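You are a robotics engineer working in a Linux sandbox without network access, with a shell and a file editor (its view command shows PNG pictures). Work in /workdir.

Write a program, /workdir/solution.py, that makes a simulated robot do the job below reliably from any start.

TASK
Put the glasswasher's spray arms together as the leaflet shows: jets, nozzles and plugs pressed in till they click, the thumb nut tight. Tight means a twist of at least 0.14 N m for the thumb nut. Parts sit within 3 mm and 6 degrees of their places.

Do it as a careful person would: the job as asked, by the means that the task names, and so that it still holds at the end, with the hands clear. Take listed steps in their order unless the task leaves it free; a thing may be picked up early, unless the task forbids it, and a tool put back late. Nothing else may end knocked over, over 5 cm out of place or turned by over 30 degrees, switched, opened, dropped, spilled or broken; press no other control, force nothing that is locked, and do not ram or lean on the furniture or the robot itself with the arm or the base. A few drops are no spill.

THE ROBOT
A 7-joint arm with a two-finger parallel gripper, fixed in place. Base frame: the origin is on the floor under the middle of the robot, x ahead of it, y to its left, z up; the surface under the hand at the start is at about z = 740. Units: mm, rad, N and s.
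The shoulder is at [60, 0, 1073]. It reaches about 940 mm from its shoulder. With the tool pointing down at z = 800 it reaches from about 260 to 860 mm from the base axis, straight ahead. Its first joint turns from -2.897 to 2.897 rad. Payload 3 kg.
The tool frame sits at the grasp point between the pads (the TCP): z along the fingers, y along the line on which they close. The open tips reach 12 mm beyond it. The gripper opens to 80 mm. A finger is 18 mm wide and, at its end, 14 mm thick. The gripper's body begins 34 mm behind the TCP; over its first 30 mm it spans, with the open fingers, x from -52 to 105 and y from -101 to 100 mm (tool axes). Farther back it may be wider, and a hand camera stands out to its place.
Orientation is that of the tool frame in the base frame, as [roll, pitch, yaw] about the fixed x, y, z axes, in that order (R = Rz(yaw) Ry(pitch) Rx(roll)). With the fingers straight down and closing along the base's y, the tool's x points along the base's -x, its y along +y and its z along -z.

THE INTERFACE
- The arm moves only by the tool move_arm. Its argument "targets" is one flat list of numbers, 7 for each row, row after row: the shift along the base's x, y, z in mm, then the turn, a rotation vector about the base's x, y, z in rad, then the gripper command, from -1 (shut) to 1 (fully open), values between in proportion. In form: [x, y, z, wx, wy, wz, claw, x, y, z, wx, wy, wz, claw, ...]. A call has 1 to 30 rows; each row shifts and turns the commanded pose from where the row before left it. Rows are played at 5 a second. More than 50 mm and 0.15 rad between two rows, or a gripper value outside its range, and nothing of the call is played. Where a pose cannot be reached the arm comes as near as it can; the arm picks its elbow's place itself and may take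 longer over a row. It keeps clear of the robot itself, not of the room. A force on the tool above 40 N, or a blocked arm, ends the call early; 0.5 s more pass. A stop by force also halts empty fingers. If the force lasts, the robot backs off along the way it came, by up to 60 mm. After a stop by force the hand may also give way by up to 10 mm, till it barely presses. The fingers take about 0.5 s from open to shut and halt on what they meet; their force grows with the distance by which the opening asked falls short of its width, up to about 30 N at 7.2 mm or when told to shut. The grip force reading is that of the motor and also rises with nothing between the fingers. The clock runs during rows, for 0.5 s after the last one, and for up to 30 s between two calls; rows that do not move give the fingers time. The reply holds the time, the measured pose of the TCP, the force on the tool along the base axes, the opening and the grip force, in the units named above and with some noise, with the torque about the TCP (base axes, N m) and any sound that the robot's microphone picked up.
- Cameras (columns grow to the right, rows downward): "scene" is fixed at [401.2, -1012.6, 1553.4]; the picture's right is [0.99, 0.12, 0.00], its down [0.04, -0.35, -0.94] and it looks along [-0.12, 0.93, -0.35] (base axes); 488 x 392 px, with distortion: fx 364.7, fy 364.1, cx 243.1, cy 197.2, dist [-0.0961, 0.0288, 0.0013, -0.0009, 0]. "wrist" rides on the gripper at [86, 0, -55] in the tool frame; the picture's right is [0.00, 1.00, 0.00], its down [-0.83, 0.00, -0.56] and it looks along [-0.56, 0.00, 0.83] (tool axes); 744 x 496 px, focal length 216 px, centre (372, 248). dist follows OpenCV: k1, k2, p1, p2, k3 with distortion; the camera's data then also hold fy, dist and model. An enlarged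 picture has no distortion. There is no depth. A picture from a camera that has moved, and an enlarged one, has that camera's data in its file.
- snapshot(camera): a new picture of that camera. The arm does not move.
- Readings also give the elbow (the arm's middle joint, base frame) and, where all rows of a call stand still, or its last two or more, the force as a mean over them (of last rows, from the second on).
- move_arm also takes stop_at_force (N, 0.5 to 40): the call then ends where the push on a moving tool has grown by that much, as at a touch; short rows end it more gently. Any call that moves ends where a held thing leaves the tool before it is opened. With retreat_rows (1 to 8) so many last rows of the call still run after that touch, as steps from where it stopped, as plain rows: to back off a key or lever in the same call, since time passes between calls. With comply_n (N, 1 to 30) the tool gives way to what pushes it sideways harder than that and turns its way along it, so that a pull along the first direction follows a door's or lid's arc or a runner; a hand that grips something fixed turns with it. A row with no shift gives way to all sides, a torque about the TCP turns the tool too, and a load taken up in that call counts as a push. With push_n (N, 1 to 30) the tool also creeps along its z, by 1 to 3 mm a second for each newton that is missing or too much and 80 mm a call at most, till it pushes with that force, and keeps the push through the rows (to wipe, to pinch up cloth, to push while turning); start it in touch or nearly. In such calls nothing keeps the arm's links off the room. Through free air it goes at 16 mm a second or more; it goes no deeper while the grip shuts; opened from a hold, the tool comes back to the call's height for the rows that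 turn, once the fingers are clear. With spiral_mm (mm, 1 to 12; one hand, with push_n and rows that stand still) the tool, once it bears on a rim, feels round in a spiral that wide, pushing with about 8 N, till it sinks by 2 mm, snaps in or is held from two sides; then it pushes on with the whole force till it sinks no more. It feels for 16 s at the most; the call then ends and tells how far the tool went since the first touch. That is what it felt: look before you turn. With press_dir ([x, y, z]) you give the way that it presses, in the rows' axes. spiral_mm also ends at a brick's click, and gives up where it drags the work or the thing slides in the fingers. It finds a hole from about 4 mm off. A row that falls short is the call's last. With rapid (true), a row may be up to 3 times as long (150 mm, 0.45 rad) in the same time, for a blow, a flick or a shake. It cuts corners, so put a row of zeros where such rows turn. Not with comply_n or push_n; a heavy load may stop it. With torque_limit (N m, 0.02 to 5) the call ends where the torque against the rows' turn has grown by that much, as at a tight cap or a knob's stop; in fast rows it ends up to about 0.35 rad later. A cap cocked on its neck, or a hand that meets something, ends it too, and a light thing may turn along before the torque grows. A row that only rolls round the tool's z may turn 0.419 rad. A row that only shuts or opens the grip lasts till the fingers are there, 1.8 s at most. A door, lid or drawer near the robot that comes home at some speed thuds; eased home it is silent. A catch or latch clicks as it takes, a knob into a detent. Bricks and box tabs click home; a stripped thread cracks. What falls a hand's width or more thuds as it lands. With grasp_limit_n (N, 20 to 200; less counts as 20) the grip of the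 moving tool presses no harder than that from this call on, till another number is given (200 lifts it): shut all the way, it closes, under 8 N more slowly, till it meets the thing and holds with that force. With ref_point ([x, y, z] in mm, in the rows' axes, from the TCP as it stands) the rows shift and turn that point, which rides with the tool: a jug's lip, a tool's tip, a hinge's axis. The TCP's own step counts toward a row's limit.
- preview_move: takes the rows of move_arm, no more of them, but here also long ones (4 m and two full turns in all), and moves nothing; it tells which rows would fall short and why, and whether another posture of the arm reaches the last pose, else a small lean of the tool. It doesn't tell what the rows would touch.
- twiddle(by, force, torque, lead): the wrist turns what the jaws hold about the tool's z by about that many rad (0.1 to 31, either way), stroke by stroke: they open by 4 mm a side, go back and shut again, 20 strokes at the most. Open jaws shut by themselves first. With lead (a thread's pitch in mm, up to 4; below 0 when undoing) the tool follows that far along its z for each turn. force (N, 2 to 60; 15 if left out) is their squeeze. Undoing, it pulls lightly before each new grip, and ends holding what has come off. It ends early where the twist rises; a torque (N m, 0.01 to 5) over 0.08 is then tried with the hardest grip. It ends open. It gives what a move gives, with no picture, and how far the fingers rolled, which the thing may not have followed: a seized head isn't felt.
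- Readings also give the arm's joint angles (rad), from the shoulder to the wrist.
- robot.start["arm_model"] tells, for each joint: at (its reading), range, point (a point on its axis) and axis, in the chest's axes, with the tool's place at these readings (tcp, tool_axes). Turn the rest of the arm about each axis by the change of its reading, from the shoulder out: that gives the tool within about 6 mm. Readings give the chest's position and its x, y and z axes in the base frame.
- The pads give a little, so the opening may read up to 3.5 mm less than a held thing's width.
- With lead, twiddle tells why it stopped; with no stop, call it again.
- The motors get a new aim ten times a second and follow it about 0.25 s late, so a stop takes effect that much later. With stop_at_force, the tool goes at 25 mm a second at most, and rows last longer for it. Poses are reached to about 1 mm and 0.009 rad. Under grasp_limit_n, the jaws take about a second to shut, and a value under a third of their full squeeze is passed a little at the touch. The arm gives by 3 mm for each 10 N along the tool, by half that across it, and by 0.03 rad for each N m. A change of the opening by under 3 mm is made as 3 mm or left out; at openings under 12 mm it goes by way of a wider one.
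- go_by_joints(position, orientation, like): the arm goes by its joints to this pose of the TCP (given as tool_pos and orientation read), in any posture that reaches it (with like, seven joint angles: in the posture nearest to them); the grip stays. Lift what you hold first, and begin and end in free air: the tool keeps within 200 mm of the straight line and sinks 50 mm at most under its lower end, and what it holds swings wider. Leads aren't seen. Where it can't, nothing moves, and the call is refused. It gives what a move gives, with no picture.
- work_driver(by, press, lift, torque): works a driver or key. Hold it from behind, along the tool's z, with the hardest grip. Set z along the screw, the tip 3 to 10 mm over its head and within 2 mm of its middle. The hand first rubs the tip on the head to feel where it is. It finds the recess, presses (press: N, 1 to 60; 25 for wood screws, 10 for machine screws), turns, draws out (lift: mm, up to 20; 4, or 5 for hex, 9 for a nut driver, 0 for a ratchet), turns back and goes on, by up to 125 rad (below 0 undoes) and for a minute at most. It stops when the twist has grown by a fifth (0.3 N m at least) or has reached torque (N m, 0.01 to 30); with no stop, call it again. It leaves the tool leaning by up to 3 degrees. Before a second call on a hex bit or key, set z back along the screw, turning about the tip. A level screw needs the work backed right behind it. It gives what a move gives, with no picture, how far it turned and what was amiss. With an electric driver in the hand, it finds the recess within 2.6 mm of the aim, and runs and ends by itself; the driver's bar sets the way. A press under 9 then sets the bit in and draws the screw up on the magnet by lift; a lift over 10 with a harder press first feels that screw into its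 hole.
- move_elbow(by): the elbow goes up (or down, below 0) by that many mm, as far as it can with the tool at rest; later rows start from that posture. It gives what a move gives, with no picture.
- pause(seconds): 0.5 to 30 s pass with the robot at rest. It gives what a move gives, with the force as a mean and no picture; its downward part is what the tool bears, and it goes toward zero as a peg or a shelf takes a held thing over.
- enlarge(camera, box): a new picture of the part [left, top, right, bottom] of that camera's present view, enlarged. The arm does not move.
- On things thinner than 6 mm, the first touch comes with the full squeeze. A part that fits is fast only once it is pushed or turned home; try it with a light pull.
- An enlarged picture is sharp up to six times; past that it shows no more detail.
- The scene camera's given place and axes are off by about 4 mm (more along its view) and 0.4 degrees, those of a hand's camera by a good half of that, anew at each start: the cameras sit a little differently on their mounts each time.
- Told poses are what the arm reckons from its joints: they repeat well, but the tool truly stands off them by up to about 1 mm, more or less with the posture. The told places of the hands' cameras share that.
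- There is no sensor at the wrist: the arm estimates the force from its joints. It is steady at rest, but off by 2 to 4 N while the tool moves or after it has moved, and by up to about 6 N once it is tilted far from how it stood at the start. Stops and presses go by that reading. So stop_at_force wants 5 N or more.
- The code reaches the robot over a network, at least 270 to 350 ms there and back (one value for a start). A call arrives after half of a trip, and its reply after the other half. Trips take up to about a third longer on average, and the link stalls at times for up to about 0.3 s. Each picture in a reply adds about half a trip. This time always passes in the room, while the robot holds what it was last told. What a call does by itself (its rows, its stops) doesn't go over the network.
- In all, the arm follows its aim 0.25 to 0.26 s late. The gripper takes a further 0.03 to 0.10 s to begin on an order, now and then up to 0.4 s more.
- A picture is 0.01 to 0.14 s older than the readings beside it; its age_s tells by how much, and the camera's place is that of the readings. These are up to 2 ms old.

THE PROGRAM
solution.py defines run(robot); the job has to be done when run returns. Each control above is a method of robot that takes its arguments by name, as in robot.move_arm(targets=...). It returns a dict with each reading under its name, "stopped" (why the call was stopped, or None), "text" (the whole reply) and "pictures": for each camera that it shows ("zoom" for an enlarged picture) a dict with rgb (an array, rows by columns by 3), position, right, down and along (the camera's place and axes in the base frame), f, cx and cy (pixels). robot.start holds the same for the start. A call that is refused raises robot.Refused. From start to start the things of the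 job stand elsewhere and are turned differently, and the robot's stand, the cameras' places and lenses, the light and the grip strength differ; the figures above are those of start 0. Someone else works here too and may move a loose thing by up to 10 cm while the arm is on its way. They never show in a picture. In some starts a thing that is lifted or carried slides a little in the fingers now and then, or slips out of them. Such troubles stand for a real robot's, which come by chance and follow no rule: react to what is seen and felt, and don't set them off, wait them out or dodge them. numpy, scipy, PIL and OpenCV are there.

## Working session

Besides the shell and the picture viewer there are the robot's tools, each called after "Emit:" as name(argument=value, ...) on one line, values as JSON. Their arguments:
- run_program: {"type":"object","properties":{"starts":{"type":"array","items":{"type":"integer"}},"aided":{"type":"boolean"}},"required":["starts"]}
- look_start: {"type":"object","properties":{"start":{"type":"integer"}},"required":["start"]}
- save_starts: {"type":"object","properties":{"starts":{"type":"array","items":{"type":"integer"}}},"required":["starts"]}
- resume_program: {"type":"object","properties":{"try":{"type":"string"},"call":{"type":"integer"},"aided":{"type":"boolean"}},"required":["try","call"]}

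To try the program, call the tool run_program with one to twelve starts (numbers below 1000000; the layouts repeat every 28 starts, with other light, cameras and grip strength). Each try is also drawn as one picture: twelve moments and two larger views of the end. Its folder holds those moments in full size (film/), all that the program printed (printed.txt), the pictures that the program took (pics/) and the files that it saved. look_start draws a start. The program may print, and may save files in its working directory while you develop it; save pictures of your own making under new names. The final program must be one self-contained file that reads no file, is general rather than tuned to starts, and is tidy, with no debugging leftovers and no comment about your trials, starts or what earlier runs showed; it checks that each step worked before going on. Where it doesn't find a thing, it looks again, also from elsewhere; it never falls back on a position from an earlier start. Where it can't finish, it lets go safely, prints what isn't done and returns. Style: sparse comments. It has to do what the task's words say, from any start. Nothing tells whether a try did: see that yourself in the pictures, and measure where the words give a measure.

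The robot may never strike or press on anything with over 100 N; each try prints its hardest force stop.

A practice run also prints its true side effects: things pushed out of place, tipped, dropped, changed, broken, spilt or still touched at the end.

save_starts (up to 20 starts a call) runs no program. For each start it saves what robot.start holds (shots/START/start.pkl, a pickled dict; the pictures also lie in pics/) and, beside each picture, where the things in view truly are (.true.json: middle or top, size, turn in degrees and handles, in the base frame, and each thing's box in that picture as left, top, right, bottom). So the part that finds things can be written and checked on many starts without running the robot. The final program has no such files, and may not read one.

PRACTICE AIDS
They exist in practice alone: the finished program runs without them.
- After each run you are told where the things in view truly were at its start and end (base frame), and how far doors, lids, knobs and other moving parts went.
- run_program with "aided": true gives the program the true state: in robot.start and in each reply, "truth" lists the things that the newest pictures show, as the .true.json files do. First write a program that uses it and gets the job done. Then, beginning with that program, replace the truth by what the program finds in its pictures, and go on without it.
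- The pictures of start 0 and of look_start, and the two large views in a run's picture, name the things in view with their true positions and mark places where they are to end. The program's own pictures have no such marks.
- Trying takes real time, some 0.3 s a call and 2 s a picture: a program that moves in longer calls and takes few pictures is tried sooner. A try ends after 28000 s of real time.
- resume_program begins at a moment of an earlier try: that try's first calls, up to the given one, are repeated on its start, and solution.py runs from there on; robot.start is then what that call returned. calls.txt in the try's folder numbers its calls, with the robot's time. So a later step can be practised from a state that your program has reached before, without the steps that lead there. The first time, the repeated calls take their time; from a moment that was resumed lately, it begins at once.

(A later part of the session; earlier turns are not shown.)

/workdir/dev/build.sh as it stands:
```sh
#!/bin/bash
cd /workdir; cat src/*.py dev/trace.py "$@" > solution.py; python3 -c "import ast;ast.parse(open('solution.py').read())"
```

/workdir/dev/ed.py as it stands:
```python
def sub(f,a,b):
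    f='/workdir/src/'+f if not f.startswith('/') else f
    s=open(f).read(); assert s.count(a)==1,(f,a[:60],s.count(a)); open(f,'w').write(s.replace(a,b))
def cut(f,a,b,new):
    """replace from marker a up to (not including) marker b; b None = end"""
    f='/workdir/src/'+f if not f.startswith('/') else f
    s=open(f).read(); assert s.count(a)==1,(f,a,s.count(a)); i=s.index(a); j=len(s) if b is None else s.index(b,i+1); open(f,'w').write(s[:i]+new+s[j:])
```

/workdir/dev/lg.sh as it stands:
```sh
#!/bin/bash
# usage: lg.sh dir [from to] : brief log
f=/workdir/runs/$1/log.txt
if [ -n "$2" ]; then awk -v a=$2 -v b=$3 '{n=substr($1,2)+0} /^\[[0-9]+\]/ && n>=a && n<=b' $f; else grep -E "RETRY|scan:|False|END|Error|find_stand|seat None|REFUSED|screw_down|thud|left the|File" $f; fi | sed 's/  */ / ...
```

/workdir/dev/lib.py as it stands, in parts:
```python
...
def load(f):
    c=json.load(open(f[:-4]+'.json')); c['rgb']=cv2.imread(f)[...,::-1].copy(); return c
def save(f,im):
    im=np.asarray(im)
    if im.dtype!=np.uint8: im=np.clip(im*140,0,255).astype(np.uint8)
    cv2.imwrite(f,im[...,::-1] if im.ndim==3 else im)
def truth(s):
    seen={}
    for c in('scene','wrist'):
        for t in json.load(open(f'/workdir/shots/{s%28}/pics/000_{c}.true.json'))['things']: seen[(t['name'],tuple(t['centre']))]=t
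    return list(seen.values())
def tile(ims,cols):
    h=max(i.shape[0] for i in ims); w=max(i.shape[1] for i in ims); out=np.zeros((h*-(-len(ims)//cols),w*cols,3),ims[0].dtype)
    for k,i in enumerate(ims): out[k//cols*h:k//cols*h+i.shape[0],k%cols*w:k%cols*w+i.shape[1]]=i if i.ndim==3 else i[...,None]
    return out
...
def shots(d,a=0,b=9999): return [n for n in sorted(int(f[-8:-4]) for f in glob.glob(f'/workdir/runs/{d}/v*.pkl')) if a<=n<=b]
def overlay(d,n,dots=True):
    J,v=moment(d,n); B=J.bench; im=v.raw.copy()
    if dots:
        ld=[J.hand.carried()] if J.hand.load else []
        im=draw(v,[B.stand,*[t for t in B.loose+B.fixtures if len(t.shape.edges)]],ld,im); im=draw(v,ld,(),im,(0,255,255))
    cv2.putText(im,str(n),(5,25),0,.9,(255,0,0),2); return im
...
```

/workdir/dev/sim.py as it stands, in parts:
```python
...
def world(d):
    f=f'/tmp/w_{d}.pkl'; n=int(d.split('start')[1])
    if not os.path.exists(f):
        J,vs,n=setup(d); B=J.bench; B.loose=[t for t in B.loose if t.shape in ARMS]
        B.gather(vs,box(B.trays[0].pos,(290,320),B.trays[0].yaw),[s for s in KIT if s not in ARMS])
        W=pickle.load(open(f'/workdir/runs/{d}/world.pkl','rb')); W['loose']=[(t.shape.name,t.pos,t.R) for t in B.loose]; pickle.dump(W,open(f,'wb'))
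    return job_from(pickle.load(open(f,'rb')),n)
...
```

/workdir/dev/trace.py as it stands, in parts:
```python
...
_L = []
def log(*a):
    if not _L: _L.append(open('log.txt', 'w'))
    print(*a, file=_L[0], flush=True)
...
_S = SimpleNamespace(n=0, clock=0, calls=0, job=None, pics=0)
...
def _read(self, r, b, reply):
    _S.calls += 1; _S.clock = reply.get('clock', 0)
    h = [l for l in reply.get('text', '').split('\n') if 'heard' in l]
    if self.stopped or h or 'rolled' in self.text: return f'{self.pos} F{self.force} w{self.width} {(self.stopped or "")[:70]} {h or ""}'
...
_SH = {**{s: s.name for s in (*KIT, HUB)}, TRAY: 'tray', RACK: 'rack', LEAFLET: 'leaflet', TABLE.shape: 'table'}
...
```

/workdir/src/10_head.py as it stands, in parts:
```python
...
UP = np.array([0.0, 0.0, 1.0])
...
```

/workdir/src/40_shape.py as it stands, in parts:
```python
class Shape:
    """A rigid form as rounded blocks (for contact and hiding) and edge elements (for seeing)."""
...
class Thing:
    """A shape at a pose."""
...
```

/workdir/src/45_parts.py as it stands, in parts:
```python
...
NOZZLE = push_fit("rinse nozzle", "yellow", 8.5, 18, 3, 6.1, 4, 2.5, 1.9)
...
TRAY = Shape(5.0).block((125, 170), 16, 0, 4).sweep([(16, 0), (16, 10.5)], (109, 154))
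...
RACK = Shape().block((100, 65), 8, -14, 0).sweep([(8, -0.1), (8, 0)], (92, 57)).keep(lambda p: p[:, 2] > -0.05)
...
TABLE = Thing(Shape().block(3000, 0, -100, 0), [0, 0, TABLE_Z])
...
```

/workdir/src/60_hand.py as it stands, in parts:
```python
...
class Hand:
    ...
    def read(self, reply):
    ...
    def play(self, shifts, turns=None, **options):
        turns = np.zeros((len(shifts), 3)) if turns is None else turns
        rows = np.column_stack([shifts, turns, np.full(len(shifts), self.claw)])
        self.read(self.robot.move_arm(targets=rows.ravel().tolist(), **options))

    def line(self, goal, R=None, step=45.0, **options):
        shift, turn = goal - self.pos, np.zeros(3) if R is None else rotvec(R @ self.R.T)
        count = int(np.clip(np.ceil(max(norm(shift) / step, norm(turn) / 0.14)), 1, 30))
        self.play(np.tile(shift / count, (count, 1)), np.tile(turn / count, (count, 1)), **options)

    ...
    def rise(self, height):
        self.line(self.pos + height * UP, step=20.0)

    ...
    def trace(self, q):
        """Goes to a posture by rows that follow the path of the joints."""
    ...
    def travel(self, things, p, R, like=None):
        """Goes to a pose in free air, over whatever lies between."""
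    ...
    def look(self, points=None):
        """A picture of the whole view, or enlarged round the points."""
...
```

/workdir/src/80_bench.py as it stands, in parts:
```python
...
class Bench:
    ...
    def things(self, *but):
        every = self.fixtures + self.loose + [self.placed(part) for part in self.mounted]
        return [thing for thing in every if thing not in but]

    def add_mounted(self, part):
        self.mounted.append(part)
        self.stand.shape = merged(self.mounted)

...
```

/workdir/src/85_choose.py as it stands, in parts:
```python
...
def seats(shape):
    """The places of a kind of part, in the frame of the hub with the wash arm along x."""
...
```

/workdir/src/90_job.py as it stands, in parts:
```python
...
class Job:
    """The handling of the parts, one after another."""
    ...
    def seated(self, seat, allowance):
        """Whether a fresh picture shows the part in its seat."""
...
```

View /workdir/pics/m.png

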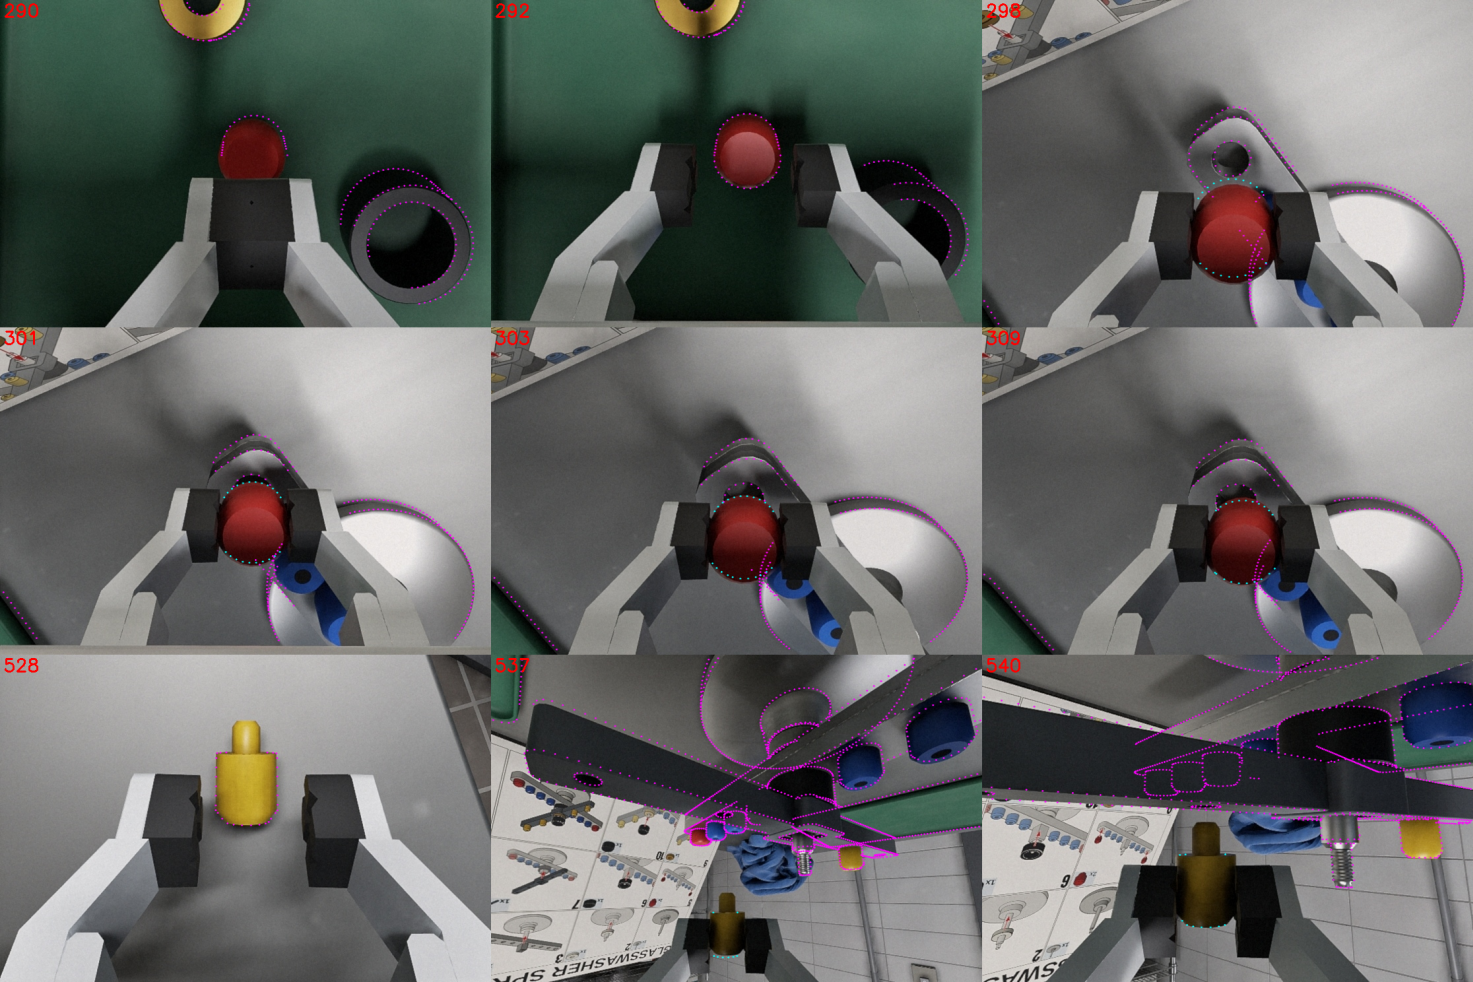

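```bash
cd /workdir; cat src/55_shade.py src/50_fit.py
```

```text
def head_middle(part):
    return part.world(sum(part.shape.band) / 2 * UP)


def cast(part, origins, rays):
    """Where rays meet a push-fit part: how far along, the outward normal, and the share of its colour."""
    (x, y, z), (dx, dy, dz) = (np.moveaxis(v, -1, 0).astype(np.float32) for v in (part.local(origins), rays @ part.R))
    flat, mixed, square = dx * dx + dy * dy, x * dx + y * dy, x * x + y * y
    depth, face = np.full(x.shape, np.inf, np.float32), np.zeros(x.shape, int)
    profile = part.shape.profile
    with np.errstate(all="ignore"):
        for k, ((r0, z0), (r1, z1)) in enumerate(zip(profile, profile[1:])):
            if z0 == z1:
                t = (z0 - z) / dz
                hit = square + t * (2 * mixed + t * flat) < max(r0, r1) ** 2
            else:
                slope = (r1 - r0) / (z1 - z0)
                r = r0 + slope * (z - z0)
                a, b = flat - (slope * dz) ** 2, mixed - slope * r * dz
                t = (-b - np.sqrt(b * b - a * (square - r * r))) / a
                hit = np.abs(z + t * dz - (z0 + z1) / 2) < (z1 - z0) / 2
            hit &= t < depth
            depth, face = np.where(hit, t, depth), np.where(hit, k, face)
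    solid = np.isfinite(depth)
    depth = np.where(solid, depth, 0)
    x, y = x + depth * dx, y + depth * dy
    radius = np.hypot(x, y) + 1e-6
    run, rise = np.moveaxis(unit(np.diff(profile, axis=0))[face], -1, 0)
    normals = np.stack([rise * x / radius, rise * y / radius, -run], -1) @ part.R.T
    return solid, depth, normals, solid & ~((face == len(profile) - 2) & (radius < part.shape.orifice))


class Window:
    """Small patches of some views round one place, against which a shaded push-fit part is fitted."""

    def __init__(self, shape, middle, views, others, step=1.2):
        lines = np.arange(-24, 24.01, step)
        square = np.stack(np.meshgrid(lines, lines), -1)
        jitter = np.random.default_rng(0).uniform(-0.3, 0.3, square.shape) * step
        depths = np.r_[-60:-24:4, -24:21:1.5, 21:140:7]
        alike = [thing for thing in others if thing.shape.colour == shape.colour]
        self.step, patches = step, []
        for view in views:
            frame = frame_about(unit(middle - view.eye))
            spots = middle + square @ frame[:, :2].T
            wanted = view.sees(spots) & (norm(square) < 24.5)
            if wanted[norm(square) < 12].mean() > 0.25:
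                rays = unit(spots - view.eye)
                march = spots[..., None, :] + rays[..., None, :] * depths[:, None]
                own = wanted & (distance_to(alike, march, 3.0).min(-1) > 2)
                cover = np.where(distance_to(others, march[:, :, :39], 1.0) < 0, depths[:39] - 0.7, 99.0).min(-1)
                seen = cv2.GaussianBlur(view.sample(shape.colour, view.project(spots))[..., 0], (0, 0), 0.7)
                blur = np.hypot(0.7, 1.2 * view.depth(middle) / view.f / step)
                strength = np.percentile(seen[norm(square) < 12], 75) + 0.15
                patches.append((frame, spots + jitter @ frame[:, :2].T, rays, wanted, own, cover, seen / strength, blur))
        self.count = len(patches)
        if patches:
            (self.frames, self.spots, self.rays, self.open, self.wanted, self.cover, self.seen,
             self.blurs) = map(np.array, zip(*patches))

    def compare(self, part):
        """The misfit of each pixel, and its slopes against shifts and turns of the part."""
        solid, depth, normals, coloured = cast(part, self.spots, self.rays)
        rise = (self.spots[..., 2] + depth * self.rays[..., 2] - head_middle(part)[2]) / 10
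        shading = np.stack([np.ones_like(rise), *np.moveaxis(normals, -1, 0), rise * (1 - normals[..., 2])], -1)
        layers = np.concatenate([coloured[..., None] * shading, np.stack([solid, depth], -1)], -1).astype(np.float32)
        layers = np.array([cv2.GaussianBlur(layer, (0, 0), blur) for layer, blur in zip(layers, self.blurs)])
        depth = layers[..., 6] / (layers[..., 5] + 1e-3)
        shown = self.wanted * ramp(self.cover - depth, -1, 1)
        basis = (layers[..., :5] * shown[..., None]).reshape(self.count, -1, 5)
        ridge = np.diag([1.0, 8, 8, 3, 3]) / self.step ** 2
        light = np.linalg.solve(basis.transpose(0, 2, 1) @ basis + ridge, basis.transpose(0, 2, 1)
                                @ self.seen.reshape(self.count, -1, 1) + ridge @ [[0.7], [0], [0], [0.2], [0.2]])
        drawn = (layers[..., :5] @ light[:, None])[..., 0]
        down, right = np.gradient(drawn, self.step, axis=(1, 2))
        frames = self.frames[:, None, None]
        slope = -shown[..., None] * (right[..., None] * frames[..., 0] + down[..., None] * frames[..., 1])
        slope -= (slope * self.rays).sum(-1, keepdims=True) * frames[..., 2]
        lever = self.spots + depth[..., None] * self.rays - head_middle(part)
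        misfit = self.seen * self.wanted - drawn * shown
        return misfit.ravel(), np.concatenate([slope, np.cross(lever, slope)], -1).reshape(-1, 6)

    def detail(self, patches):
        return np.sum((patches - 0.7 * ndimage.gaussian_filter(patches, 2.5 / self.step, axes=(1, 2))) ** 2)

    def fit(self, part, rounds, slack, axes=np.eye(3)):
        """Moves the part to where it explains most of its colour; that share is its support."""
        part.support = 0.0
        if not self.count:
            return part
        turn, drift = np.kron(np.eye(2), axes), np.zeros(6)
        prior = turn @ np.diag(1 / np.square(slack)) @ turn.T
        for _ in range(rounds):
            misfit, jac = self.compare(part)
            weighted = jac.T * (2 * self.step ** 2 / (1 + (misfit / 0.4) ** 2))
            spin = np.r_[0, 0, 0, 100 * part.axis]
            step = np.linalg.solve(weighted @ jac + prior + np.outer(spin, spin), 1.5 * weighted @ misfit - prior @ drift)
            step /= max(1, norm(step[:3]) / 4, norm(step[3:]) / 0.3)
            middle, drift = head_middle(part), drift + step
            part.pos, part.R = middle + step[:3] + rot(step[3:]) @ (part.pos - middle), rot(step[3:]) @ part.R
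        misfit = self.compare(part)[0].reshape(self.seen.shape)
        _, depth, _, coloured = cast(part, self.spots, self.rays)
        outline = coloured & self.open & (depth < self.cover)
        filled = (outline & self.wanted & (self.seen > 0.3)).sum() / (outline.sum() + 1)
        part.support = (1 - self.detail(misfit) / (self.detail(self.seen * self.wanted) + 1)) * ramp(filled, 0.15, 0.55)
        return part


def visible_edges(thing, view, others=()):
    """World points, tangents and outward directions of the thing's edges that the view shows."""
    edges = thing.shape.edges
    rays = thing.local(view.eye) - edges[:, 0]
    facing = (edges[:, 2:] * rays[:, None]).sum(-1) > 0
    edges = edges[(facing[:, 0] != facing[:, 1]) | (thing.shape.creases & facing.any(1))]
    points = thing.world(edges[:, 0])
    inside = view.sees(points)
    edges, points = edges[inside], points[inside]
    if len(points):
        steps = np.array([2.5, 5, 8, 12, 17, 23, 30, 40, 52])
        march = points[:, None] + unit(view.eye - points)[:, None] * steps[:, None]
        clear = distance_to([thing, *others], march, 1.0).min(1) > -0.3
        edges, points = edges[clear], points[clear]
    return points, edges[:, 1] @ thing.R.T, (edges[:, 2] + edges[:, 3]) @ thing.R.T


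def match_edges(thing, view, reach, others=()):
    """For each shown edge: its point, the normal of its sight plane, the picture's offset (mm) and its weight."""
    points, tangents, outward = visible_edges(thing, view, others)
    if len(points) < 4:
        return np.zeros((0, 3)), np.zeros((0, 3)), np.zeros(0), np.zeros(0), np.zeros(0)
    normals = unit(np.cross(points - view.eye, tangents))
    normals *= np.where((normals * outward).sum(1) < 0, -1, 1)[:, None]
    uv, along = view.project(points), unit(view.project(points + 0.1 * tangents) - view.project(points))
    across = along[:, ::-1] * [1, -1]
    scale = ((view.project(points + 0.1 * normals) - uv) * across).sum(1) * 10
    across, scale = across * np.sign(scale)[:, None], np.abs(scale) + 1e-6
    span = np.maximum(reach * scale, 2.0)
    ticks = np.linspace(-1, 1, 2 * int(np.clip(span.mean(), 4, 16)) + 1)
    line = uv[:, None] + (span[:, None] * ticks)[..., None] * across[:, None]
    gap = (np.maximum(1.0, span * (ticks[1] - ticks[0]))[:, None] * across)[:, None]
    inner, outer = view.sample("rgb", line - gap), view.sample("rgb", line + gap)
    contrast = norm(inner - outer) / (0.02 + 0.02 * norm(inner + outer))
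    best = np.argmax(np.sqrt(np.maximum(contrast, 0)) * (1 - 0.4 * ticks ** 2), 1)
    rows, middle = np.arange(len(best)), np.clip(best, 1, len(ticks) - 2)
    a, b, c = (contrast[rows, middle + k] for k in (-1, 0, 1))
    shift = np.clip((c - a) / np.maximum(4 * b - 2 * a - 2 * c, 1e-6), -1, 1)
    offset = (ticks[middle] + shift * (ticks[1] - ticks[0])) * span / scale
    return points, normals, offset, ramp(b, 0.4, 1.2) * (best == middle), 1 / scale


def fit(thing, views, reaches, slack, others=(), axes=np.eye(3), anchor=None):
    """Moves the thing onto its edges in the views; slack is the prior spread in mm and rad along axes."""
    anchor = anchor or Thing(thing.shape, thing.pos, thing.R)
    turn = np.kron(np.eye(2), axes)
    prior = turn @ np.diag(1 / np.square(slack)) @ turn.T
    support = 0.0
    for reach in reaches:
        matches = [match_edges(thing, view, reach, others) for view in views]
        points, normals, offset, weight, pixel = (np.concatenate(m) for m in zip(*matches))
        if len(points) < 12:
            support = 0.0
            break
        jac = np.hstack([normals, np.cross(points - thing.pos, normals)])
        drift = np.r_[thing.pos - anchor.pos, rotvec(thing.R @ anchor.R.T)]
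        noise, step = np.hypot(0.15, 0.4 * pixel), np.zeros(6)
        for width in (reach / 2, reach / 4, reach / 6):
            w = weight / (1 + ((offset - jac @ step) / np.maximum(width, noise)) ** 2) ** 2 / (3 * noise) ** 2
            step = np.linalg.solve(jac.T * w @ jac + prior, jac.T @ (w * offset) - prior @ drift)
        thing.pos, thing.R = thing.pos + step[:3], rot(step[3:]) @ thing.R
        support = np.mean(weight * (np.abs(offset - jac @ step) < 0.35 + 0.8 * pixel))
    thing.support = support
    return thing


def level(shift, lift=0.01, spin=1e-5, lean=1e-5):
    return np.array([shift, shift, lift, lean, lean, spin])


def calibrate(lens, views, rack, others):
    """Finds the camera's mounting error from the rack as seen from several sides."""
    prior = np.diag(1 / np.square(np.r_[level(20, 0.5, 0.2, 0.003), 1.0, 1.0, 1.0, 3.0, 3.0, 3.0, 1.0]))
    start = Thing(rack.shape, at_height(rack.pos, RACK_Z), rack.R)
    for reach in (12, 10, 8, 6, 5, 4, 3, 2, 1.5, 1, 1):
        rows = []
        for view in views:
            points, normals, offset, weight, pixel = match_edges(rack, view, reach, others)
            camera = [np.cross(points - view.eye, normals) @ view.axes / 200, normals @ view.axes]
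            rows.append(np.column_stack([normals, np.cross(points - rack.pos, normals), -np.hstack(camera), pixel,
                                         offset, weight, np.hypot(0.2, 0.3 * pixel)]))
        rows = np.vstack(rows)
        jac, (offset, weight, noise) = rows[:, :13], rows[:, 13:].T
        drift, step = np.r_[rack.pos - start.pos, rotvec(rack.R @ start.R.T), lens.error, 0], np.zeros(13)
        for width in (reach / 2, reach / 3, reach / 4):
            w = weight / (1 + ((offset - jac @ step) / np.maximum(width, 1.5 * noise)) ** 2) ** 2 / (6 * noise) ** 2
            step = np.linalg.solve(jac.T * w @ jac + prior, jac.T @ (w * offset) - prior @ drift)
        rack.pos, rack.R, lens.error = rack.pos + step[:3], rot(step[3:6]) @ rack.R, lens.error + step[6:12]
        for view in views:
            view.mount(lens.error)
    rack.support = np.mean(weight * (np.abs(offset - jac @ step) < 2 * noise))
```

```bash
cd /workdir; export OMP_NUM_THREADS=1; head -1 runs/022_start3{0,3,6}/log.txt | cut -c1-250; python3 -c "
exec(open('dev/lib.py').read())
ims=[overlay(d,n) for d,n in [('022_start30',52),('022_start30',82),('022_start30',shots('022_start30',83,89)[0]),('022_start33',29),('022_start36',28),('022_start30',258)]]
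save('pics/m.png',cv2.resize(tile(ims,3),None,fx=.66,fy=.66,interpolation=cv2.INTER_AREA))
"; dev/lg.sh 022_start30 44 135 | cut -c1-150
```

```text
==> runs/022_start30/log.txt <==
[26] survey: clock 37.9 cal [-0.21  0.56  0.53  3.05  2.79  2.33] rack s0.79 hub [ -3.06 690.88 739.65] s0.70 fixtures 5 missing []

==> runs/022_start33/log.txt <==
[18] survey: clock 26.3 cal [ 0.33 -0.53  0.14 -0.91 -0.12 -2.34] rack s0.95 hub [498.26 549.27 739.59] s0.85 fixtures 7 missing []

==> runs/022_start36/log.txt <==
[18] survey: clock 29.8 cal [-0.35 -0.53 -0.39 -1.18  1.02 -5.46] rack s0.85 hub [-13.33 627.4  740.19] s0.88 fixtures 6 missing []
[44] loose: True d[-0.23 -0.6 0.03] a0.0 s1.00 
[46] loose: True d[0.03 -0.11 -0.15] a0.0 s1.00 
[50] take: w38.1 
[52] load: d[-0.6 0.61 1.22] r[0. 1.9 0. ] s0.82 
[52] stand: False d[0. 0. 0.] r[0. 0. 0.] s0.70 
[55] find_stand: x [-3.1 691.1 739.5] t0 s0.85 
[55] RETRY in bring: the hub was moved | [2.2 634.3 1113.1] w38.1 None
[57] load: d[0.11 0.2 -0.35] r[-0. 1.01 -0. ] s0.69 
[57] stand: True d[-0.94 -0.25 -0.32] r[0. -0.01 -0. ] s0.46 
[60] load: d[0.1 0.08 0.29] r[0. -0.16 0. ] s0.85 
[60] stand: True d[0.13 0.02 0.46] r[0. 0.02 0. ] s0.64 
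[64] bring: height 1.2 F[4.3 -0.1 2.2] 
[68] stand: True d[0.46 0.13 0.58] r[0.01 -0.02 0. ] s0.84 
[68] seated: True bearing bush [-3.9 690.9 775.2] t0 s0.96 d[-0.42 -0.07 -1.05] 
[68] next_plan: clock 158.5 arm [-265.5 591. 744.3] t0 s0.71 cost 0.36 w22 tilts 0/0 held [0. 0. 57.] lift 3.5 seat [0. 0.] at [-3. 691. 788.] 
[72] loose: True d[-1.65 1.16 -0.05] a0.1 s0.72 
[74] loose: True d[0.38 -0.45 0.49] a0.2 s0.81 
[78] take: w21.8 
[82] load: d[0.06 0.84 1.18] r[-0.02 0.28 -0.19] s0.76 
[82] stand: False d[0. 0. 0.] r[0. 0. 0.] s0.84 
[89] RETRY in find_stand: the hub was not found | [52.3 680.7 1114.2] w21.8 None
[91] load: d[0.44 0.21 -0.06] r[-0.04 0.03 -0.05] s0.78 
[91] stand: False d[0. 0. 0.] r[0. 0. 0.] s0.84 
[98] RETRY in find_stand: the hub was not found | [52.9 680.7 1113.5] w21.8 None
[103] load: d[0.21 -1.03 -0.23] r[-0.05 0.26 0.27] s0.92 
[116] scan: [-266.79 591.73 744.74] 260 new: [arm [-267.8 592. 742.4] t0 s0.55] gone: [] 
[116] next_plan: clock 246.5 arm [-267.8 592. 742.4] t0 s0.55 cost 0.37 w22 tilts 0/0 held [0. 0. 57.] lift 3.5 seat [0. 0.] at [-3. 691. 788.] 
[118] loose: True d[1.02 0.35 0.97] a0.1 s0.90 
[120] loose: True d[0.08 0.02 0.29] a0.0 s0.85 
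[124] take: w21.8 
[128] load: d[-2.21 -0.43 0.43] r[0.13 -1.09 0.13] s0.78 
[128] stand: True d[-0.09 0.27 0.22] r[-0.02 -0.02 -0. ] s0.47 
[131] load: d[0.41 0.02 -0.66] r[-0.01 -0.29 -0.16] s0.87 
[131] stand: True d[0.03 0.04 0.09] r[-0.02 0.03 -0. ] s0.48 
[135] bring: height 2.4 F[3.6 -0.5 -0.1] 
```

View /workdir/pics/m.png

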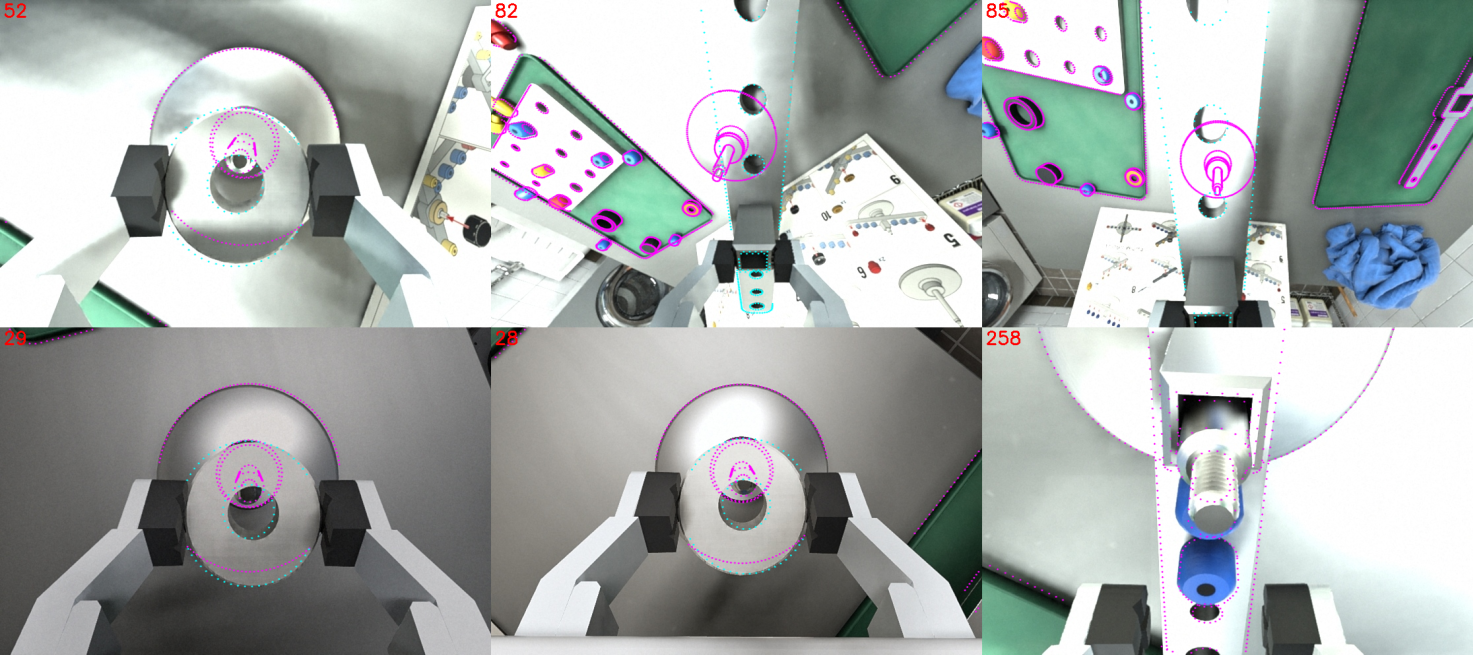

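```bash
cd /workdir; cat src/70_find.py
```

```text
def balance(view, pixels):
    """Sets the colour gains so that these neutral pixels come out as a grey of 1."""
    view.lens.gain = (1 / np.maximum(np.median(pixels.reshape(-1, 3), axis=0), 1)).astype(np.float32)
    view.maps.clear()


def correlate(field, grid, points, weights, yaw):
    """The weighted sum of the field under a pattern of points, for every place of the pattern."""
    cells = np.rint(points[:, :2] @ rot_z(yaw - grid.yaw)[:2, :2].T / grid.step).astype(int)
    half = np.abs(cells).max(0) + 1
    kernel = np.zeros(2 * half[::-1] + 1, np.float32)
    np.add.at(kernel, (cells[:, 1] + half[1], cells[:, 0] + half[0]), weights)
    return cv2.filter2D(field.astype(np.float32), -1, kernel, borderType=cv2.BORDER_CONSTANT)


def peaks(scores, count, apart):
    """The best places in a stack of score maps, as (score, layer, cell)."""
    best, layer, found = scores.max(0), scores.argmax(0), []
    for _ in range(count):
        row, column = np.unravel_index(best.argmax(), best.shape)
        found.append((best[row, column], layer[row, column], (column, row)))
        cv2.circle(best, (int(column), int(row)), int(apart), -9.0, -1)
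    return found


def colour_field(views, name, grid, z):
    free = [view.flatten("free", grid, z) for view in views]
    total = sum(np.minimum(view.flatten(name, grid, z), 1) * f for view, f in zip(views, free))
    return total / np.maximum(sum(free), min(2, len(views)))


def edge_field(views, grid, z):
    """Edge directions on the plane z as doubled angles, averaged over the views."""
    total, seen = np.zeros((2, *grid.shape), np.float32), 0
    for view in views:
        image = np.log(view.flatten("rgb", grid, z) + 0.2)
        free = cv2.erode(view.flatten("free", grid, z), np.ones((3, 3), np.uint8)) > 0.99
        gx, gy = cv2.Sobel(image, -1, 1, 0), cv2.Sobel(image, -1, 0, 1)
        total += np.stack([(gx * gx - gy * gy).sum(2), 2 * (gx * gy).sum(2)]) * free / ((gx * gx + gy * gy).sum(2) + 0.3)
        seen = seen + free
    return [cv2.GaussianBlur(part / np.maximum(seen, min(2, len(views))), (0, 0), 0.7) for part in total]


def edge_scores(shape, views, grid, z, yaws):
    """How well the shape's upper edges lie on picture edges, at every place and yaw."""
    edges = shape.edges[shape.creases | (shape.edges[:, 3, 2] > 0.99)]
    heights = np.round(edges[:, 0, 2] / 2) * 2
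    scores = np.zeros((len(yaws), *grid.shape), np.float32)
    for height in np.unique(heights):
        points, tangents = edges[heights == height, 0], edges[heights == height, 1]
        if len(points) > 0.1 * len(edges):
            cos, sin = edge_field(views, grid, z + points[:, 2].mean())
            for score, yaw in zip(scores, yaws):
                twice = 2 * (bearing(tangents) + yaw - grid.yaw)
                score -= correlate(cos, grid, points, np.cos(twice), yaw) + correlate(sin, grid, points, np.sin(twice), yaw)
    return scores / len(edges)


def find_trays(view, foot):
    grid, yaws = Grid(foot, 1150, 7.0), np.radians(np.arange(0, 180, 4))
    green = colour_field([view], "green", grid, TRAY_Z + 4)
    rim = TRAY.edges[TRAY.edges[:, 0, 2] > 0]
    points = np.vstack([rim[:, 0] - 9 * rim[:, 2], rim[:, 0] + 14 * rim[:, 2]])
    scores = np.array([correlate(green, grid, points, np.repeat([1, -1], len(rim)) / len(rim), yaw) for yaw in yaws])
    trays = []
    for score, layer, cell in peaks(scores, 2, 220 / grid.step):
        pos, yaw = grid.world(cell, TABLE_Z), yaws[layer]
        if score > 0.55 and 250 < norm((pos - foot)[:2]) < 1000:
            trays.append(Thing(TRAY, pos, rot_z(yaw + np.pi * (heading(yaw + np.pi / 2) @ (pos - foot) < 0))))
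            trays[-1].support = score
    return trays


def ring_tone(thing, views):
    """The share of a ring's top face that shows its colour."""
    shape, shares = thing.shape, []
    points = thing.world(heading(np.arange(16) * np.pi / 8) * (shape.radius + shape.bore) / 2 + shape.high * UP)
    for view in views:
        shares += list(view.sample(shape.colour, view.project(points))[view.sees(points), 0].clip(0, 1))
    return np.mean(shares) if shares else 0.0


def find_level(shape, views, grid, heights, yaws=(0.0,), others=(), count=3):
    """The best match of an upright shape that rests near one of the heights, or None."""
    scores = np.concatenate([edge_scores(shape, views, grid, z, yaws) for z in heights])
    if shape.colour:
        face = heading(np.arange(24) * np.pi / 12) * (shape.radius + shape.bore) / 2
        tones = [correlate(colour_field(views, shape.colour, grid, z + shape.high), grid, face, 1 / 24, 0.0) for z in heights]
        scores = (np.maximum(scores, 0) + 0.1) * ramp(np.array(tones), 0.05, 0.55)
    found = []
    for _, layer, cell in peaks(scores, count, 12 / grid.step):
        thing = Thing(shape, grid.world(cell, heights[layer // len(yaws)]), rot_z(yaws[layer % len(yaws)]))
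        fit(thing, views, (5, 3, 2, 1.5, 1), level(10, 3, 0.1 if len(yaws) > 1 else 1e-5), others)
        if shape.colour:
            thing.support *= ramp(ring_tone(thing, views), 0.1, 0.7)
        found.append(thing)
    best = max(found, key=lambda thing: thing.support)
    return best if best.support > 0.3 else None


def find_leaflet(views, middle, yaw):
    """The leaning card, from the bright foot line nearest the front."""
    grid, yaws = Grid(middle, (420, 260), 3.0, yaw), yaw + np.radians(np.arange(-20, 21, 1.5))
    foot = np.outer(np.linspace(-208, 208, 120), [1.0, 0.0])
    steps = []
    for view in views:
        light = cv2.dilate(np.log(view.flatten("grey", grid, TABLE_Z + 2) + 0.2), np.ones((2, 2), np.uint8))
        free = cv2.erode(view.flatten("free", grid, TABLE_Z + 2), np.ones((13, 3), np.uint8)) > 0.99
        front = np.roll(ndimage.median_filter(light, (7, 1)), 5, 0)
        behind = np.roll(ndimage.median_filter(light, (5, 1)), -3, 0)
        green = cv2.dilate(view.flatten("green", grid, TABLE_Z + 2), np.ones((9, 3), np.uint8))
        steps.append(np.where(free, np.clip((behind - front) / 0.25, -1, 1) * (1 - green), np.nan))
    field = np.nan_to_num(np.fmin.reduce(steps))
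    ends = np.outer(np.r_[-250:-220:3, 220:250:3], [1.0, 0.0])
    weights = np.r_[np.ones(len(foot)), -np.ones(len(ends))] / len(foot)
    scores = np.array([correlate(field, grid, np.vstack([foot, ends]), weights, y) for y in yaws])
    score, layer, cell = peaks(ndimage.uniform_filter1d(scores, 3, 1), 1, 1)[0]
    if score > 0.4:
        return Thing(LEAFLET, grid.world(cell, TABLE_Z), rot_z(yaws[layer]) @ rot([np.pi / 2 - LEAFLET_LEAN, 0, 0]))
    return None


def find_heaps(views, grid):
    """Large blue patches, such as a cloth, as tall blocks."""
    blue = (colour_field(views, "blue", grid, TABLE_Z + 25) > 0.3).astype(np.uint8)
    blue = cv2.morphologyEx(blue, cv2.MORPH_OPEN, np.ones((int(55 / grid.step),) * 2, np.uint8))
    heaps = []
    for contour in cv2.findContours(blue, cv2.RETR_EXTERNAL, cv2.CHAIN_APPROX_SIMPLE)[0]:
        corner, size = np.reshape(cv2.boundingRect(contour), (2, 2))
        shape = Shape().block(size * grid.step / 2 + 15, 30, 0, 170)
        heaps.append(Thing(shape, grid.world(corner + size / 2, TABLE_Z), grid.axes))
    return heaps


FREE_POSE = np.array([8.0, 8.0, 8.0, 0.6, 0.6, 0.6])
START_AXES = np.vstack([heading(np.arange(n) * 2 * np.pi / n + tilt) * np.sin(tilt) + UP * np.cos(tilt)
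                        for n, tilt in ((6, 0.7), (8, np.pi / 2), (5, 2.4))])


def fit_any_way(shape, middle, views, others):
    """The likeliest resting pose of a push-fit part whose head lies about middle."""
    coarse = Window(shape, middle, views, others, 2.0)
    rough = [coarse.fit(Thing(shape, middle - 5 * axis, frame_about(axis)), 4, FREE_POSE) for axis in START_AXES]
    rough.sort(key=lambda part: -part.support)
    middle, probes, trials = head_middle(rough[0]), skin(shape.blocks, 3.0), []
    window = Window(shape, middle, views, others, 1.0)

    def judge(part, solids, bonus):
        gap = abs(distance_to(solids, part.world(probes), 9.0).min()) if solids else 0.0
        trials.append((np.log(1 - min(part.support, 0.999)) - bonus + 0.12 * max(gap - 1.2, 0), part))

    for part in rough[:4]:
        judge(window.fit(part, 6, FREE_POSE), [TABLE, *others], 0.0)
    for floor in (TABLE_Z, TRAY_Z, TRAY_Z + 7, RACK_Z):
        for axis, rise in ((UP, STEM), (-UP, shape.high)):
            if abs(floor + rise + 6 * axis[2] - middle[2]) < 9:
                part = Thing(shape, at_height(middle, floor + rise), frame_about(axis))
                judge(window.fit(part, 4, level(8, 0.15)), [TABLE, *others], 0.1)
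    for rack in (thing for thing in others if thing.shape is RACK):
        for hole in rack.world(RACK.holes):
            if norm(hole + 7 * UP - middle) < 9:
                judge(window.fit(Thing(shape, hole), 3, level(1.5, 0.15)), [], 0.15)
    return min(trials, key=lambda trial: trial[0])[1]


def nearby(things, point, reach=50.0):
    return [thing for thing in things if thing is not TABLE and thing.distance(point) < reach]


def find_push_fits(shape, views, grid, others, count, top=44.0):
    """Parts of one colour, from where the views agree on that colour; the other things are left out."""
    heights = TABLE_Z + np.arange(2, top, 3.0)
    volume = np.array([colour_field(views, shape.colour, grid, z) for z in heights]) ** 2
    volume = ndimage.uniform_filter(volume, [3, *[int(1.3 * shape.radius / grid.step)] * 2], mode="constant")
    volume -= ndimage.uniform_filter(volume.max(0), int(70 / grid.step))
    solids, found = [thing for thing in others if thing.shape not in (TRAY, RACK, TABLE.shape, HUB, *ARMS)], []

    def estimate(middle, rest):
        shown, near = [view for view in views if view.sees(middle)], nearby(others + rest, middle)
        part = fit_any_way(shape, middle, shown, near)
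        probes, part.views = part.world(np.vstack([skin(shape.blocks, 3.0), 5 * UP])), shown
        rests = distance_to([TABLE, *near], probes, 9.0).min() < 4
        part.support *= len(shown) > 1 and rests and distance_to(solids + rest, probes, 1.0).min() > -3.5
        return part

    for score, layer, cell in peaks(volume, count + 14, 1.5 * shape.radius / grid.step):
        middle = grid.world(cell, heights[layer])
        sure = sum(part.support > 0.9 for part in found)
        if score > 0.1 and sure < count and len(found) < count + 2 and distance_to(solids + found, middle, 5.0) > 3:
            found += [part for part in [estimate(middle, found)] if part.support > 0.45]
    for k, part in enumerate(found):
        rest = found[:k] + found[k + 1:]
        if nearby(rest, head_middle(part), 32):
            found[k] = estimate(head_middle(part), rest)
    return sorted((part for part in found if part.support > 0.7), key=lambda part: -part.support)[:count]
```

```bash
cd /workdir; export OMP_NUM_THREADS=1; python3 -c "
exec(open('dev/lib.py').read())
for t in truth(33):
    if 'plug' in t['name']: print(t)
import collections
c=collections.Counter()
for s in range(28):
    for t in truth(s):
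        if any(k in t['name'] for k in ('plug','jet','nozzle')): c[(t['name'].split(' ')[1] if ' ' in t['name'] else t['name'],round(t['centre'][2]),round(t['size'][2]))]+=1
for k in sorted(c): print(k,c[k],end='; ')
"; sed -n 2,20p runs/022_start33/log.txt; cat src/30_view.py
```

```text
{'name': 'end plug', 'centre': [725.0, 412.0, 756.0], 'size': [24.0, 24.0, 24.0], 'yaw': 133.0, 'tilt': 0, 'foot_top_z': [744.0, 768.0], 'box': [403, 356, 413, 368]}
{'name': 'end plug', 'centre': [781.0, 311.0, 756.0], 'size': [24.0, 24.0, 24.0], 'yaw': -169.0, 'tilt': 0, 'foot_top_z': [744.0, 768.0], 'box': [367, 366, 375, 378]}
('jet', 750, 25) 6; ('jet', 751, 25) 3; ('jet', 752, 25) 33; ('jet', 754, 25) 8; ('jet', 755, 25) 2; ('jet', 756, 25) 52; ('jet', 757, 25) 1; ('jet', 759, 25) 5; ('jet', 760, 25) 6; ('jet', 761, 25) 37; ('jet', 763, 25) 8; ('nozzle', 748, 27) 1; ('nozzle', 752, 27) 32; ('nozzle', 753, 27) 1; ('nozzle', 754, 27) 1; ('nozzle', 755, 27) 2; ('nozzle', 756, 27) 1; ('nozzle', 757, 27) 2; ('nozzle', 759, 27) 1; ('nozzle', 762, 27) 29; ('plug', 752, 24) 18; ('plug', 755, 24) 1; ('plug', 756, 24) 24; ('plug', 757, 24) 2; ('plug', 759, 24) 1; ('plug', 760, 24) 2; ('plug', 761, 24) 2; ('plug', 763, 24) 4;   wash arm [259.2 757.2 741.9] t0 s0.71
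  rinse arm [196.1 833.9 741.8] t0 s0.82
  bearing bush [674.4 449.9 742.3] t0 s0.91
  arm spacer [745.4 348.6 742.4] t0 s0.91
  thrust washer [750.3 467.2 741.9] t0 s0.89
  thumb nut [856.6 314.5 738.9] t0 s0.79
  wash jet [673.1 361.2 752.2] t0 s0.96
  wash jet [577.5 235.5 752.3] t0 s0.96
  wash jet [527.3 390.7 748.3] t0 s0.96
  wash jet [606.3 415.8 752.2] t0 s0.95
  wash jet [674.7 177.1 752.3] t0 s0.95
  wash jet [810.2 404.4 752.1] t0 s0.93
  end plug [725.2 411.9 749.8] t8 s0.96
  end plug [779.9 308.2 752.2] t0 s0.94
  rinse nozzle [649.7 274.6 757.2] t0 s0.94
  rinse nozzle [554.  260.6 763.1] t160 s0.94
  rinse nozzle [716.1 219.6 753. ] t90 s0.92
  rinse nozzle [657.3 155.2 763. ] t153 s0.91 (24s)
[18] next_plan: ===== clock 26.3 bearing bush [674.4 449.9 742.3] t0 s0.91 cost 2.72 w40 tilts 45/45 held [-10.   0.  15.] lift 0.7 seat [0. 0.] at [498. 549. 776.] (8s)
class Lens:
    """What is learned about the wrist camera: its colour cast and its mounting error."""

    def __init__(self):
        self.gain = np.ones(3, np.float32)
        self.error = np.zeros(6)


class View:
    """A wrist picture with its calibrated geometry and its colour maps."""

    def __init__(self, picture, lens):
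        self.lens, self.raw, self.maps = lens, np.asarray(picture["rgb"]), {}
        told = np.column_stack([picture["right"], picture["down"], picture["along"]])
        self.told = np.array(picture["position"], float), Rotation.from_matrix(told).as_matrix()
        self.f, self.centre = picture["f"], np.array([picture["cx"], picture["cy"]]) - 0.5
        self.size = np.array(self.raw.shape[1::-1])
        self.blocked = np.zeros(self.raw.shape[:2], np.uint8)
        self.mount(lens.error)

    def mount(self, error):
        self.eye = self.told[0] + self.told[1] @ error[3:]
        self.axes = self.told[1] @ rot(error[:3] / 200)

    def depth(self, points):
        return (points - self.eye) @ self.axes[:, 2]

    def project(self, points):
        local = (points - self.eye) @ self.axes
        return self.centre + self.f * local[..., :2] / np.maximum(local[..., 2:], 1.0)

    def sees(self, points):
        uv = self.project(points)
        inside = ((uv > 2) & (uv < self.size - 3)).all(-1)
        cell = np.clip(uv, 0, self.size - 1).astype(int)
        return inside & (self.blocked[cell[..., 1], cell[..., 0]] == 0)

    def hide(self, things, margin):
        for thing in things:
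            for corners in self.project(thing.corners(margin)).reshape(-1, 8, 2):
                cv2.fillConvexPoly(self.blocked, cv2.convexHull(np.clip(corners, -30000, 30000).astype(np.int32)), 1)

    def map(self, name):
        if name not in self.maps:
            if name == "rgb":
                gain = self.lens.gain
                self.maps[name] = cv2.GaussianBlur(np.minimum(self.raw * gain, 255 * gain.min()), (0, 0), 0.8)
            elif name == "free":
                self.maps[name] = (self.blocked == 0).astype(np.float32)
            else:
                self.maps[name] = COLOUR_MAPS[name](*np.moveaxis(self.map("rgb"), -1, 0)).astype(np.float32)
        return self.maps[name]

    def sample(self, name, uv):
        flat = np.reshape(uv, (-1, 2)).T[::-1]
        image = np.atleast_3d(self.map(name))
        values = [ndimage.map_coordinates(image[..., k], flat, order=1, mode="nearest") for k in range(image.shape[2])]
        return np.stack(values, -1).reshape(uv.shape[:-1] + (-1,))

    def flatten(self, name, grid, z):
        """The named map as it lies on the level plane z."""
        plane = np.column_stack([grid.step * grid.axes[:, 0], grid.step * grid.axes[:, 1],
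                                 at_height(grid.corner, z) - self.eye])
        inner = np.array([[self.f, 0, self.centre[0]], [0, self.f, self.centre[1]], [0, 0, 1]])
        flat = cv2.warpPerspective(self.map(name), inner @ self.axes.T @ plane, grid.shape[::-1],
                                   flags=cv2.INTER_LINEAR | cv2.WARP_INVERSE_MAP)
        along = self.axes[:, 2] @ plane
        behind = along[0] * np.arange(grid.shape[1]) + along[1] * np.arange(grid.shape[0])[:, None] + along[2] < 1
        flat[behind] = 0
        return flat


class Grid:
    """A level raster round a middle, for flattened pictures."""

    def __init__(self, middle, half, step, yaw=0.0):
        half = np.broadcast_to(half, 2)
        self.step, self.axes, self.yaw = step, rot_z(yaw), yaw
        self.corner = at_height(middle, 0) - self.axes[:, :2] @ half
        self.shape = tuple(int(2 * h / step) + 1 for h in half[::-1])

    def world(self, cell, z):
        return self.corner + self.step * np.asarray(cell, float) @ self.axes[:, :2].T + np.multiply.outer(z, UP)

    def cell(self, points):
        return (points - self.corner) @ self.axes[:, :2] / self.step


def ramp(x, low, high):
    return np.clip((x - low) / (high - low), 0, 1)


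COLOUR_MAPS = {
    "grey": lambda r, g, b: (r + g + b) / 3,
    "white": lambda r, g, b: ramp(np.minimum(np.minimum(r, g), b), 0.55, 0.85),
    "black": lambda r, g, b: ramp(np.maximum(np.maximum(r, g), b), 0.85, 0.6) * ramp(np.ptp([r, g, b], axis=0) / (g + 0.2), 0.22, 0.12),
    "green": lambda r, g, b: ramp((g - r) / (g + 0.1), 0.12, 0.28) * ramp((g - b) / (g + 0.1), 0.0, 0.1),
    "blue": lambda r, g, b: np.maximum(b - np.maximum(r, g), 0) * 3,
    "red": lambda r, g, b: np.maximum(r - g - np.abs(g - b) - 0.03, 0) * 2,
    "yellow": lambda r, g, b: np.maximum(np.minimum(r, g) - b - 0.2 * np.maximum(r - g, 0) - 0.03, 0) * 2.5,
}
```

```bash
cd /workdir; cat > dev/resume.py <<'EOF'


# ---- development: go on from a saved moment
_BYNAME = {v: k for k, v in _SH.items()}
def _unpk(t):
    if t is None: return None
    if isinstance(t[0], str): return TABLE if t[0] == 'table' else Thing(_BYNAME[t[0]], t[1], t[2])
    s = Shape(); s.blocks = t[0]; return Thing(s, t[1], t[2])
def resumed(robot, d, n):
    W = pickle.load(open(f'/workdir/runs/{d}/v{n:04d}.pkl', 'rb'))[-1]
    start = dict(robot.pause(seconds=0.5)); start['arm_model'] = pickle.load(open('/workdir/shots/0/start.pkl', 'rb'))['arm_model']
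    class R:
        def __getattr__(s, k): return start if k == 'start' else getattr(robot, k)
    J = Job(R()); B = J.bench; B.fixtures = [_unpk(t) for t in W['fixtures']]; B.loose = [_unpk(t) for t in W['loose']]
    for t in B.loose: t.views = []
    B.trays = [t for t in B.fixtures if t.shape is TRAY]; B.rack = [t for t in B.fixtures if t.shape is RACK][0]; B.stand = _unpk(W['stand'])
    for t in W['mounted']: B.add_mounted(_unpk(t))
    B.wanted = {_BYNAME[k]: v for k, v in W['wanted'].items()}; J.hand.load = _unpk(W['load']); J.hand.lens.error = W['err']; J.hand.lens.gain = W['gain']
    J.hand.claw = -1.0 if J.hand.load else float(np.clip(J.hand.width / 40 - 1, -1, 1))
    return J
def run(robot):
    try: go(robot)
    except Exception: log(traceback.format_exc()); print('EXCEPTION')
    log('END clock', _S.clock, 'cpu', round(time.process_time()))
EOF
python3 - <<'EOF'
exec(open('/workdir/dev/ed.py').read())
sub('/workdir/dev/trace.py',"""    h = [l for l""","""    if len(_L) < 2: log('start'); _L.append(open('full.txt', 'w'))
    print(f'[{_S.calls}] {_S.clock} {self.pos} F{self.force} M{np.array(reply.get("moment", 0))} w{self.width} {(self.stopped or "")[:40]}', file=_L[1], flush=True)
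    h = [l for l""")
EOF
cat > /tmp/x.py <<'EOF'
def go(robot):
    J = resumed(robot, '022_start30', 511); H, B = J.hand, J.bench
    seat = [s for s in seats(NOZZLE) if abs(s.pos[1] + 65) < 1][0]
    log(J.seated(seat, 5))
    top = B.stand.world(seat.pos + 18 * UP); goal = top + 12 * UP
    log('top', top, 'R', H.R, 'pos', H.pos)
    H.line(goal + 4 * UP, step=5)
    for k in range(14):
        H.play(np.tile(-UP, (2, 1))); log(k, H.pos - goal, H.force, H.clicks)
        if k in (3, 7, 11): robot.enlarge(camera='scene', box=[140, 170, 230, 240]); H.look()
        if H.clicks or H.force[2] > 32: break
    H.look(); H.rise(30); H.look()
    # bare arm at r=125: how it rocks
    for r in (-125, 125):
        p = B.stand.world([0, r, 105]) + 12 * UP
        H.travel(B.things(), p + 30 * UP, H.R)
        H.line(p + 3 * UP, step=5)
        for k in range(14):
            H.play(np.tile(-UP, (2, 1))); log(r, k, H.pos - p, H.force)
            if H.force[2] > 17: break
        H.look(); H.rise(40)
    for r in (-139, 106):
        p = B.stand.world([r, 0, 68 + 15 + (r > 0)]) + 12 * UP
        H.travel(B.things(), p + 50 * UP, H.R)
        H.line(p + 3 * UP, step=5)
        for k in range(14):
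            H.play(np.tile(-UP, (2, 1))); log(r, k, H.pos - p, H.force)
            if H.force[2] > 14: break
        H.rise(40)
EOF
dev/build.sh dev/resume.py /tmp/x.py
```

```text
(no output)
```

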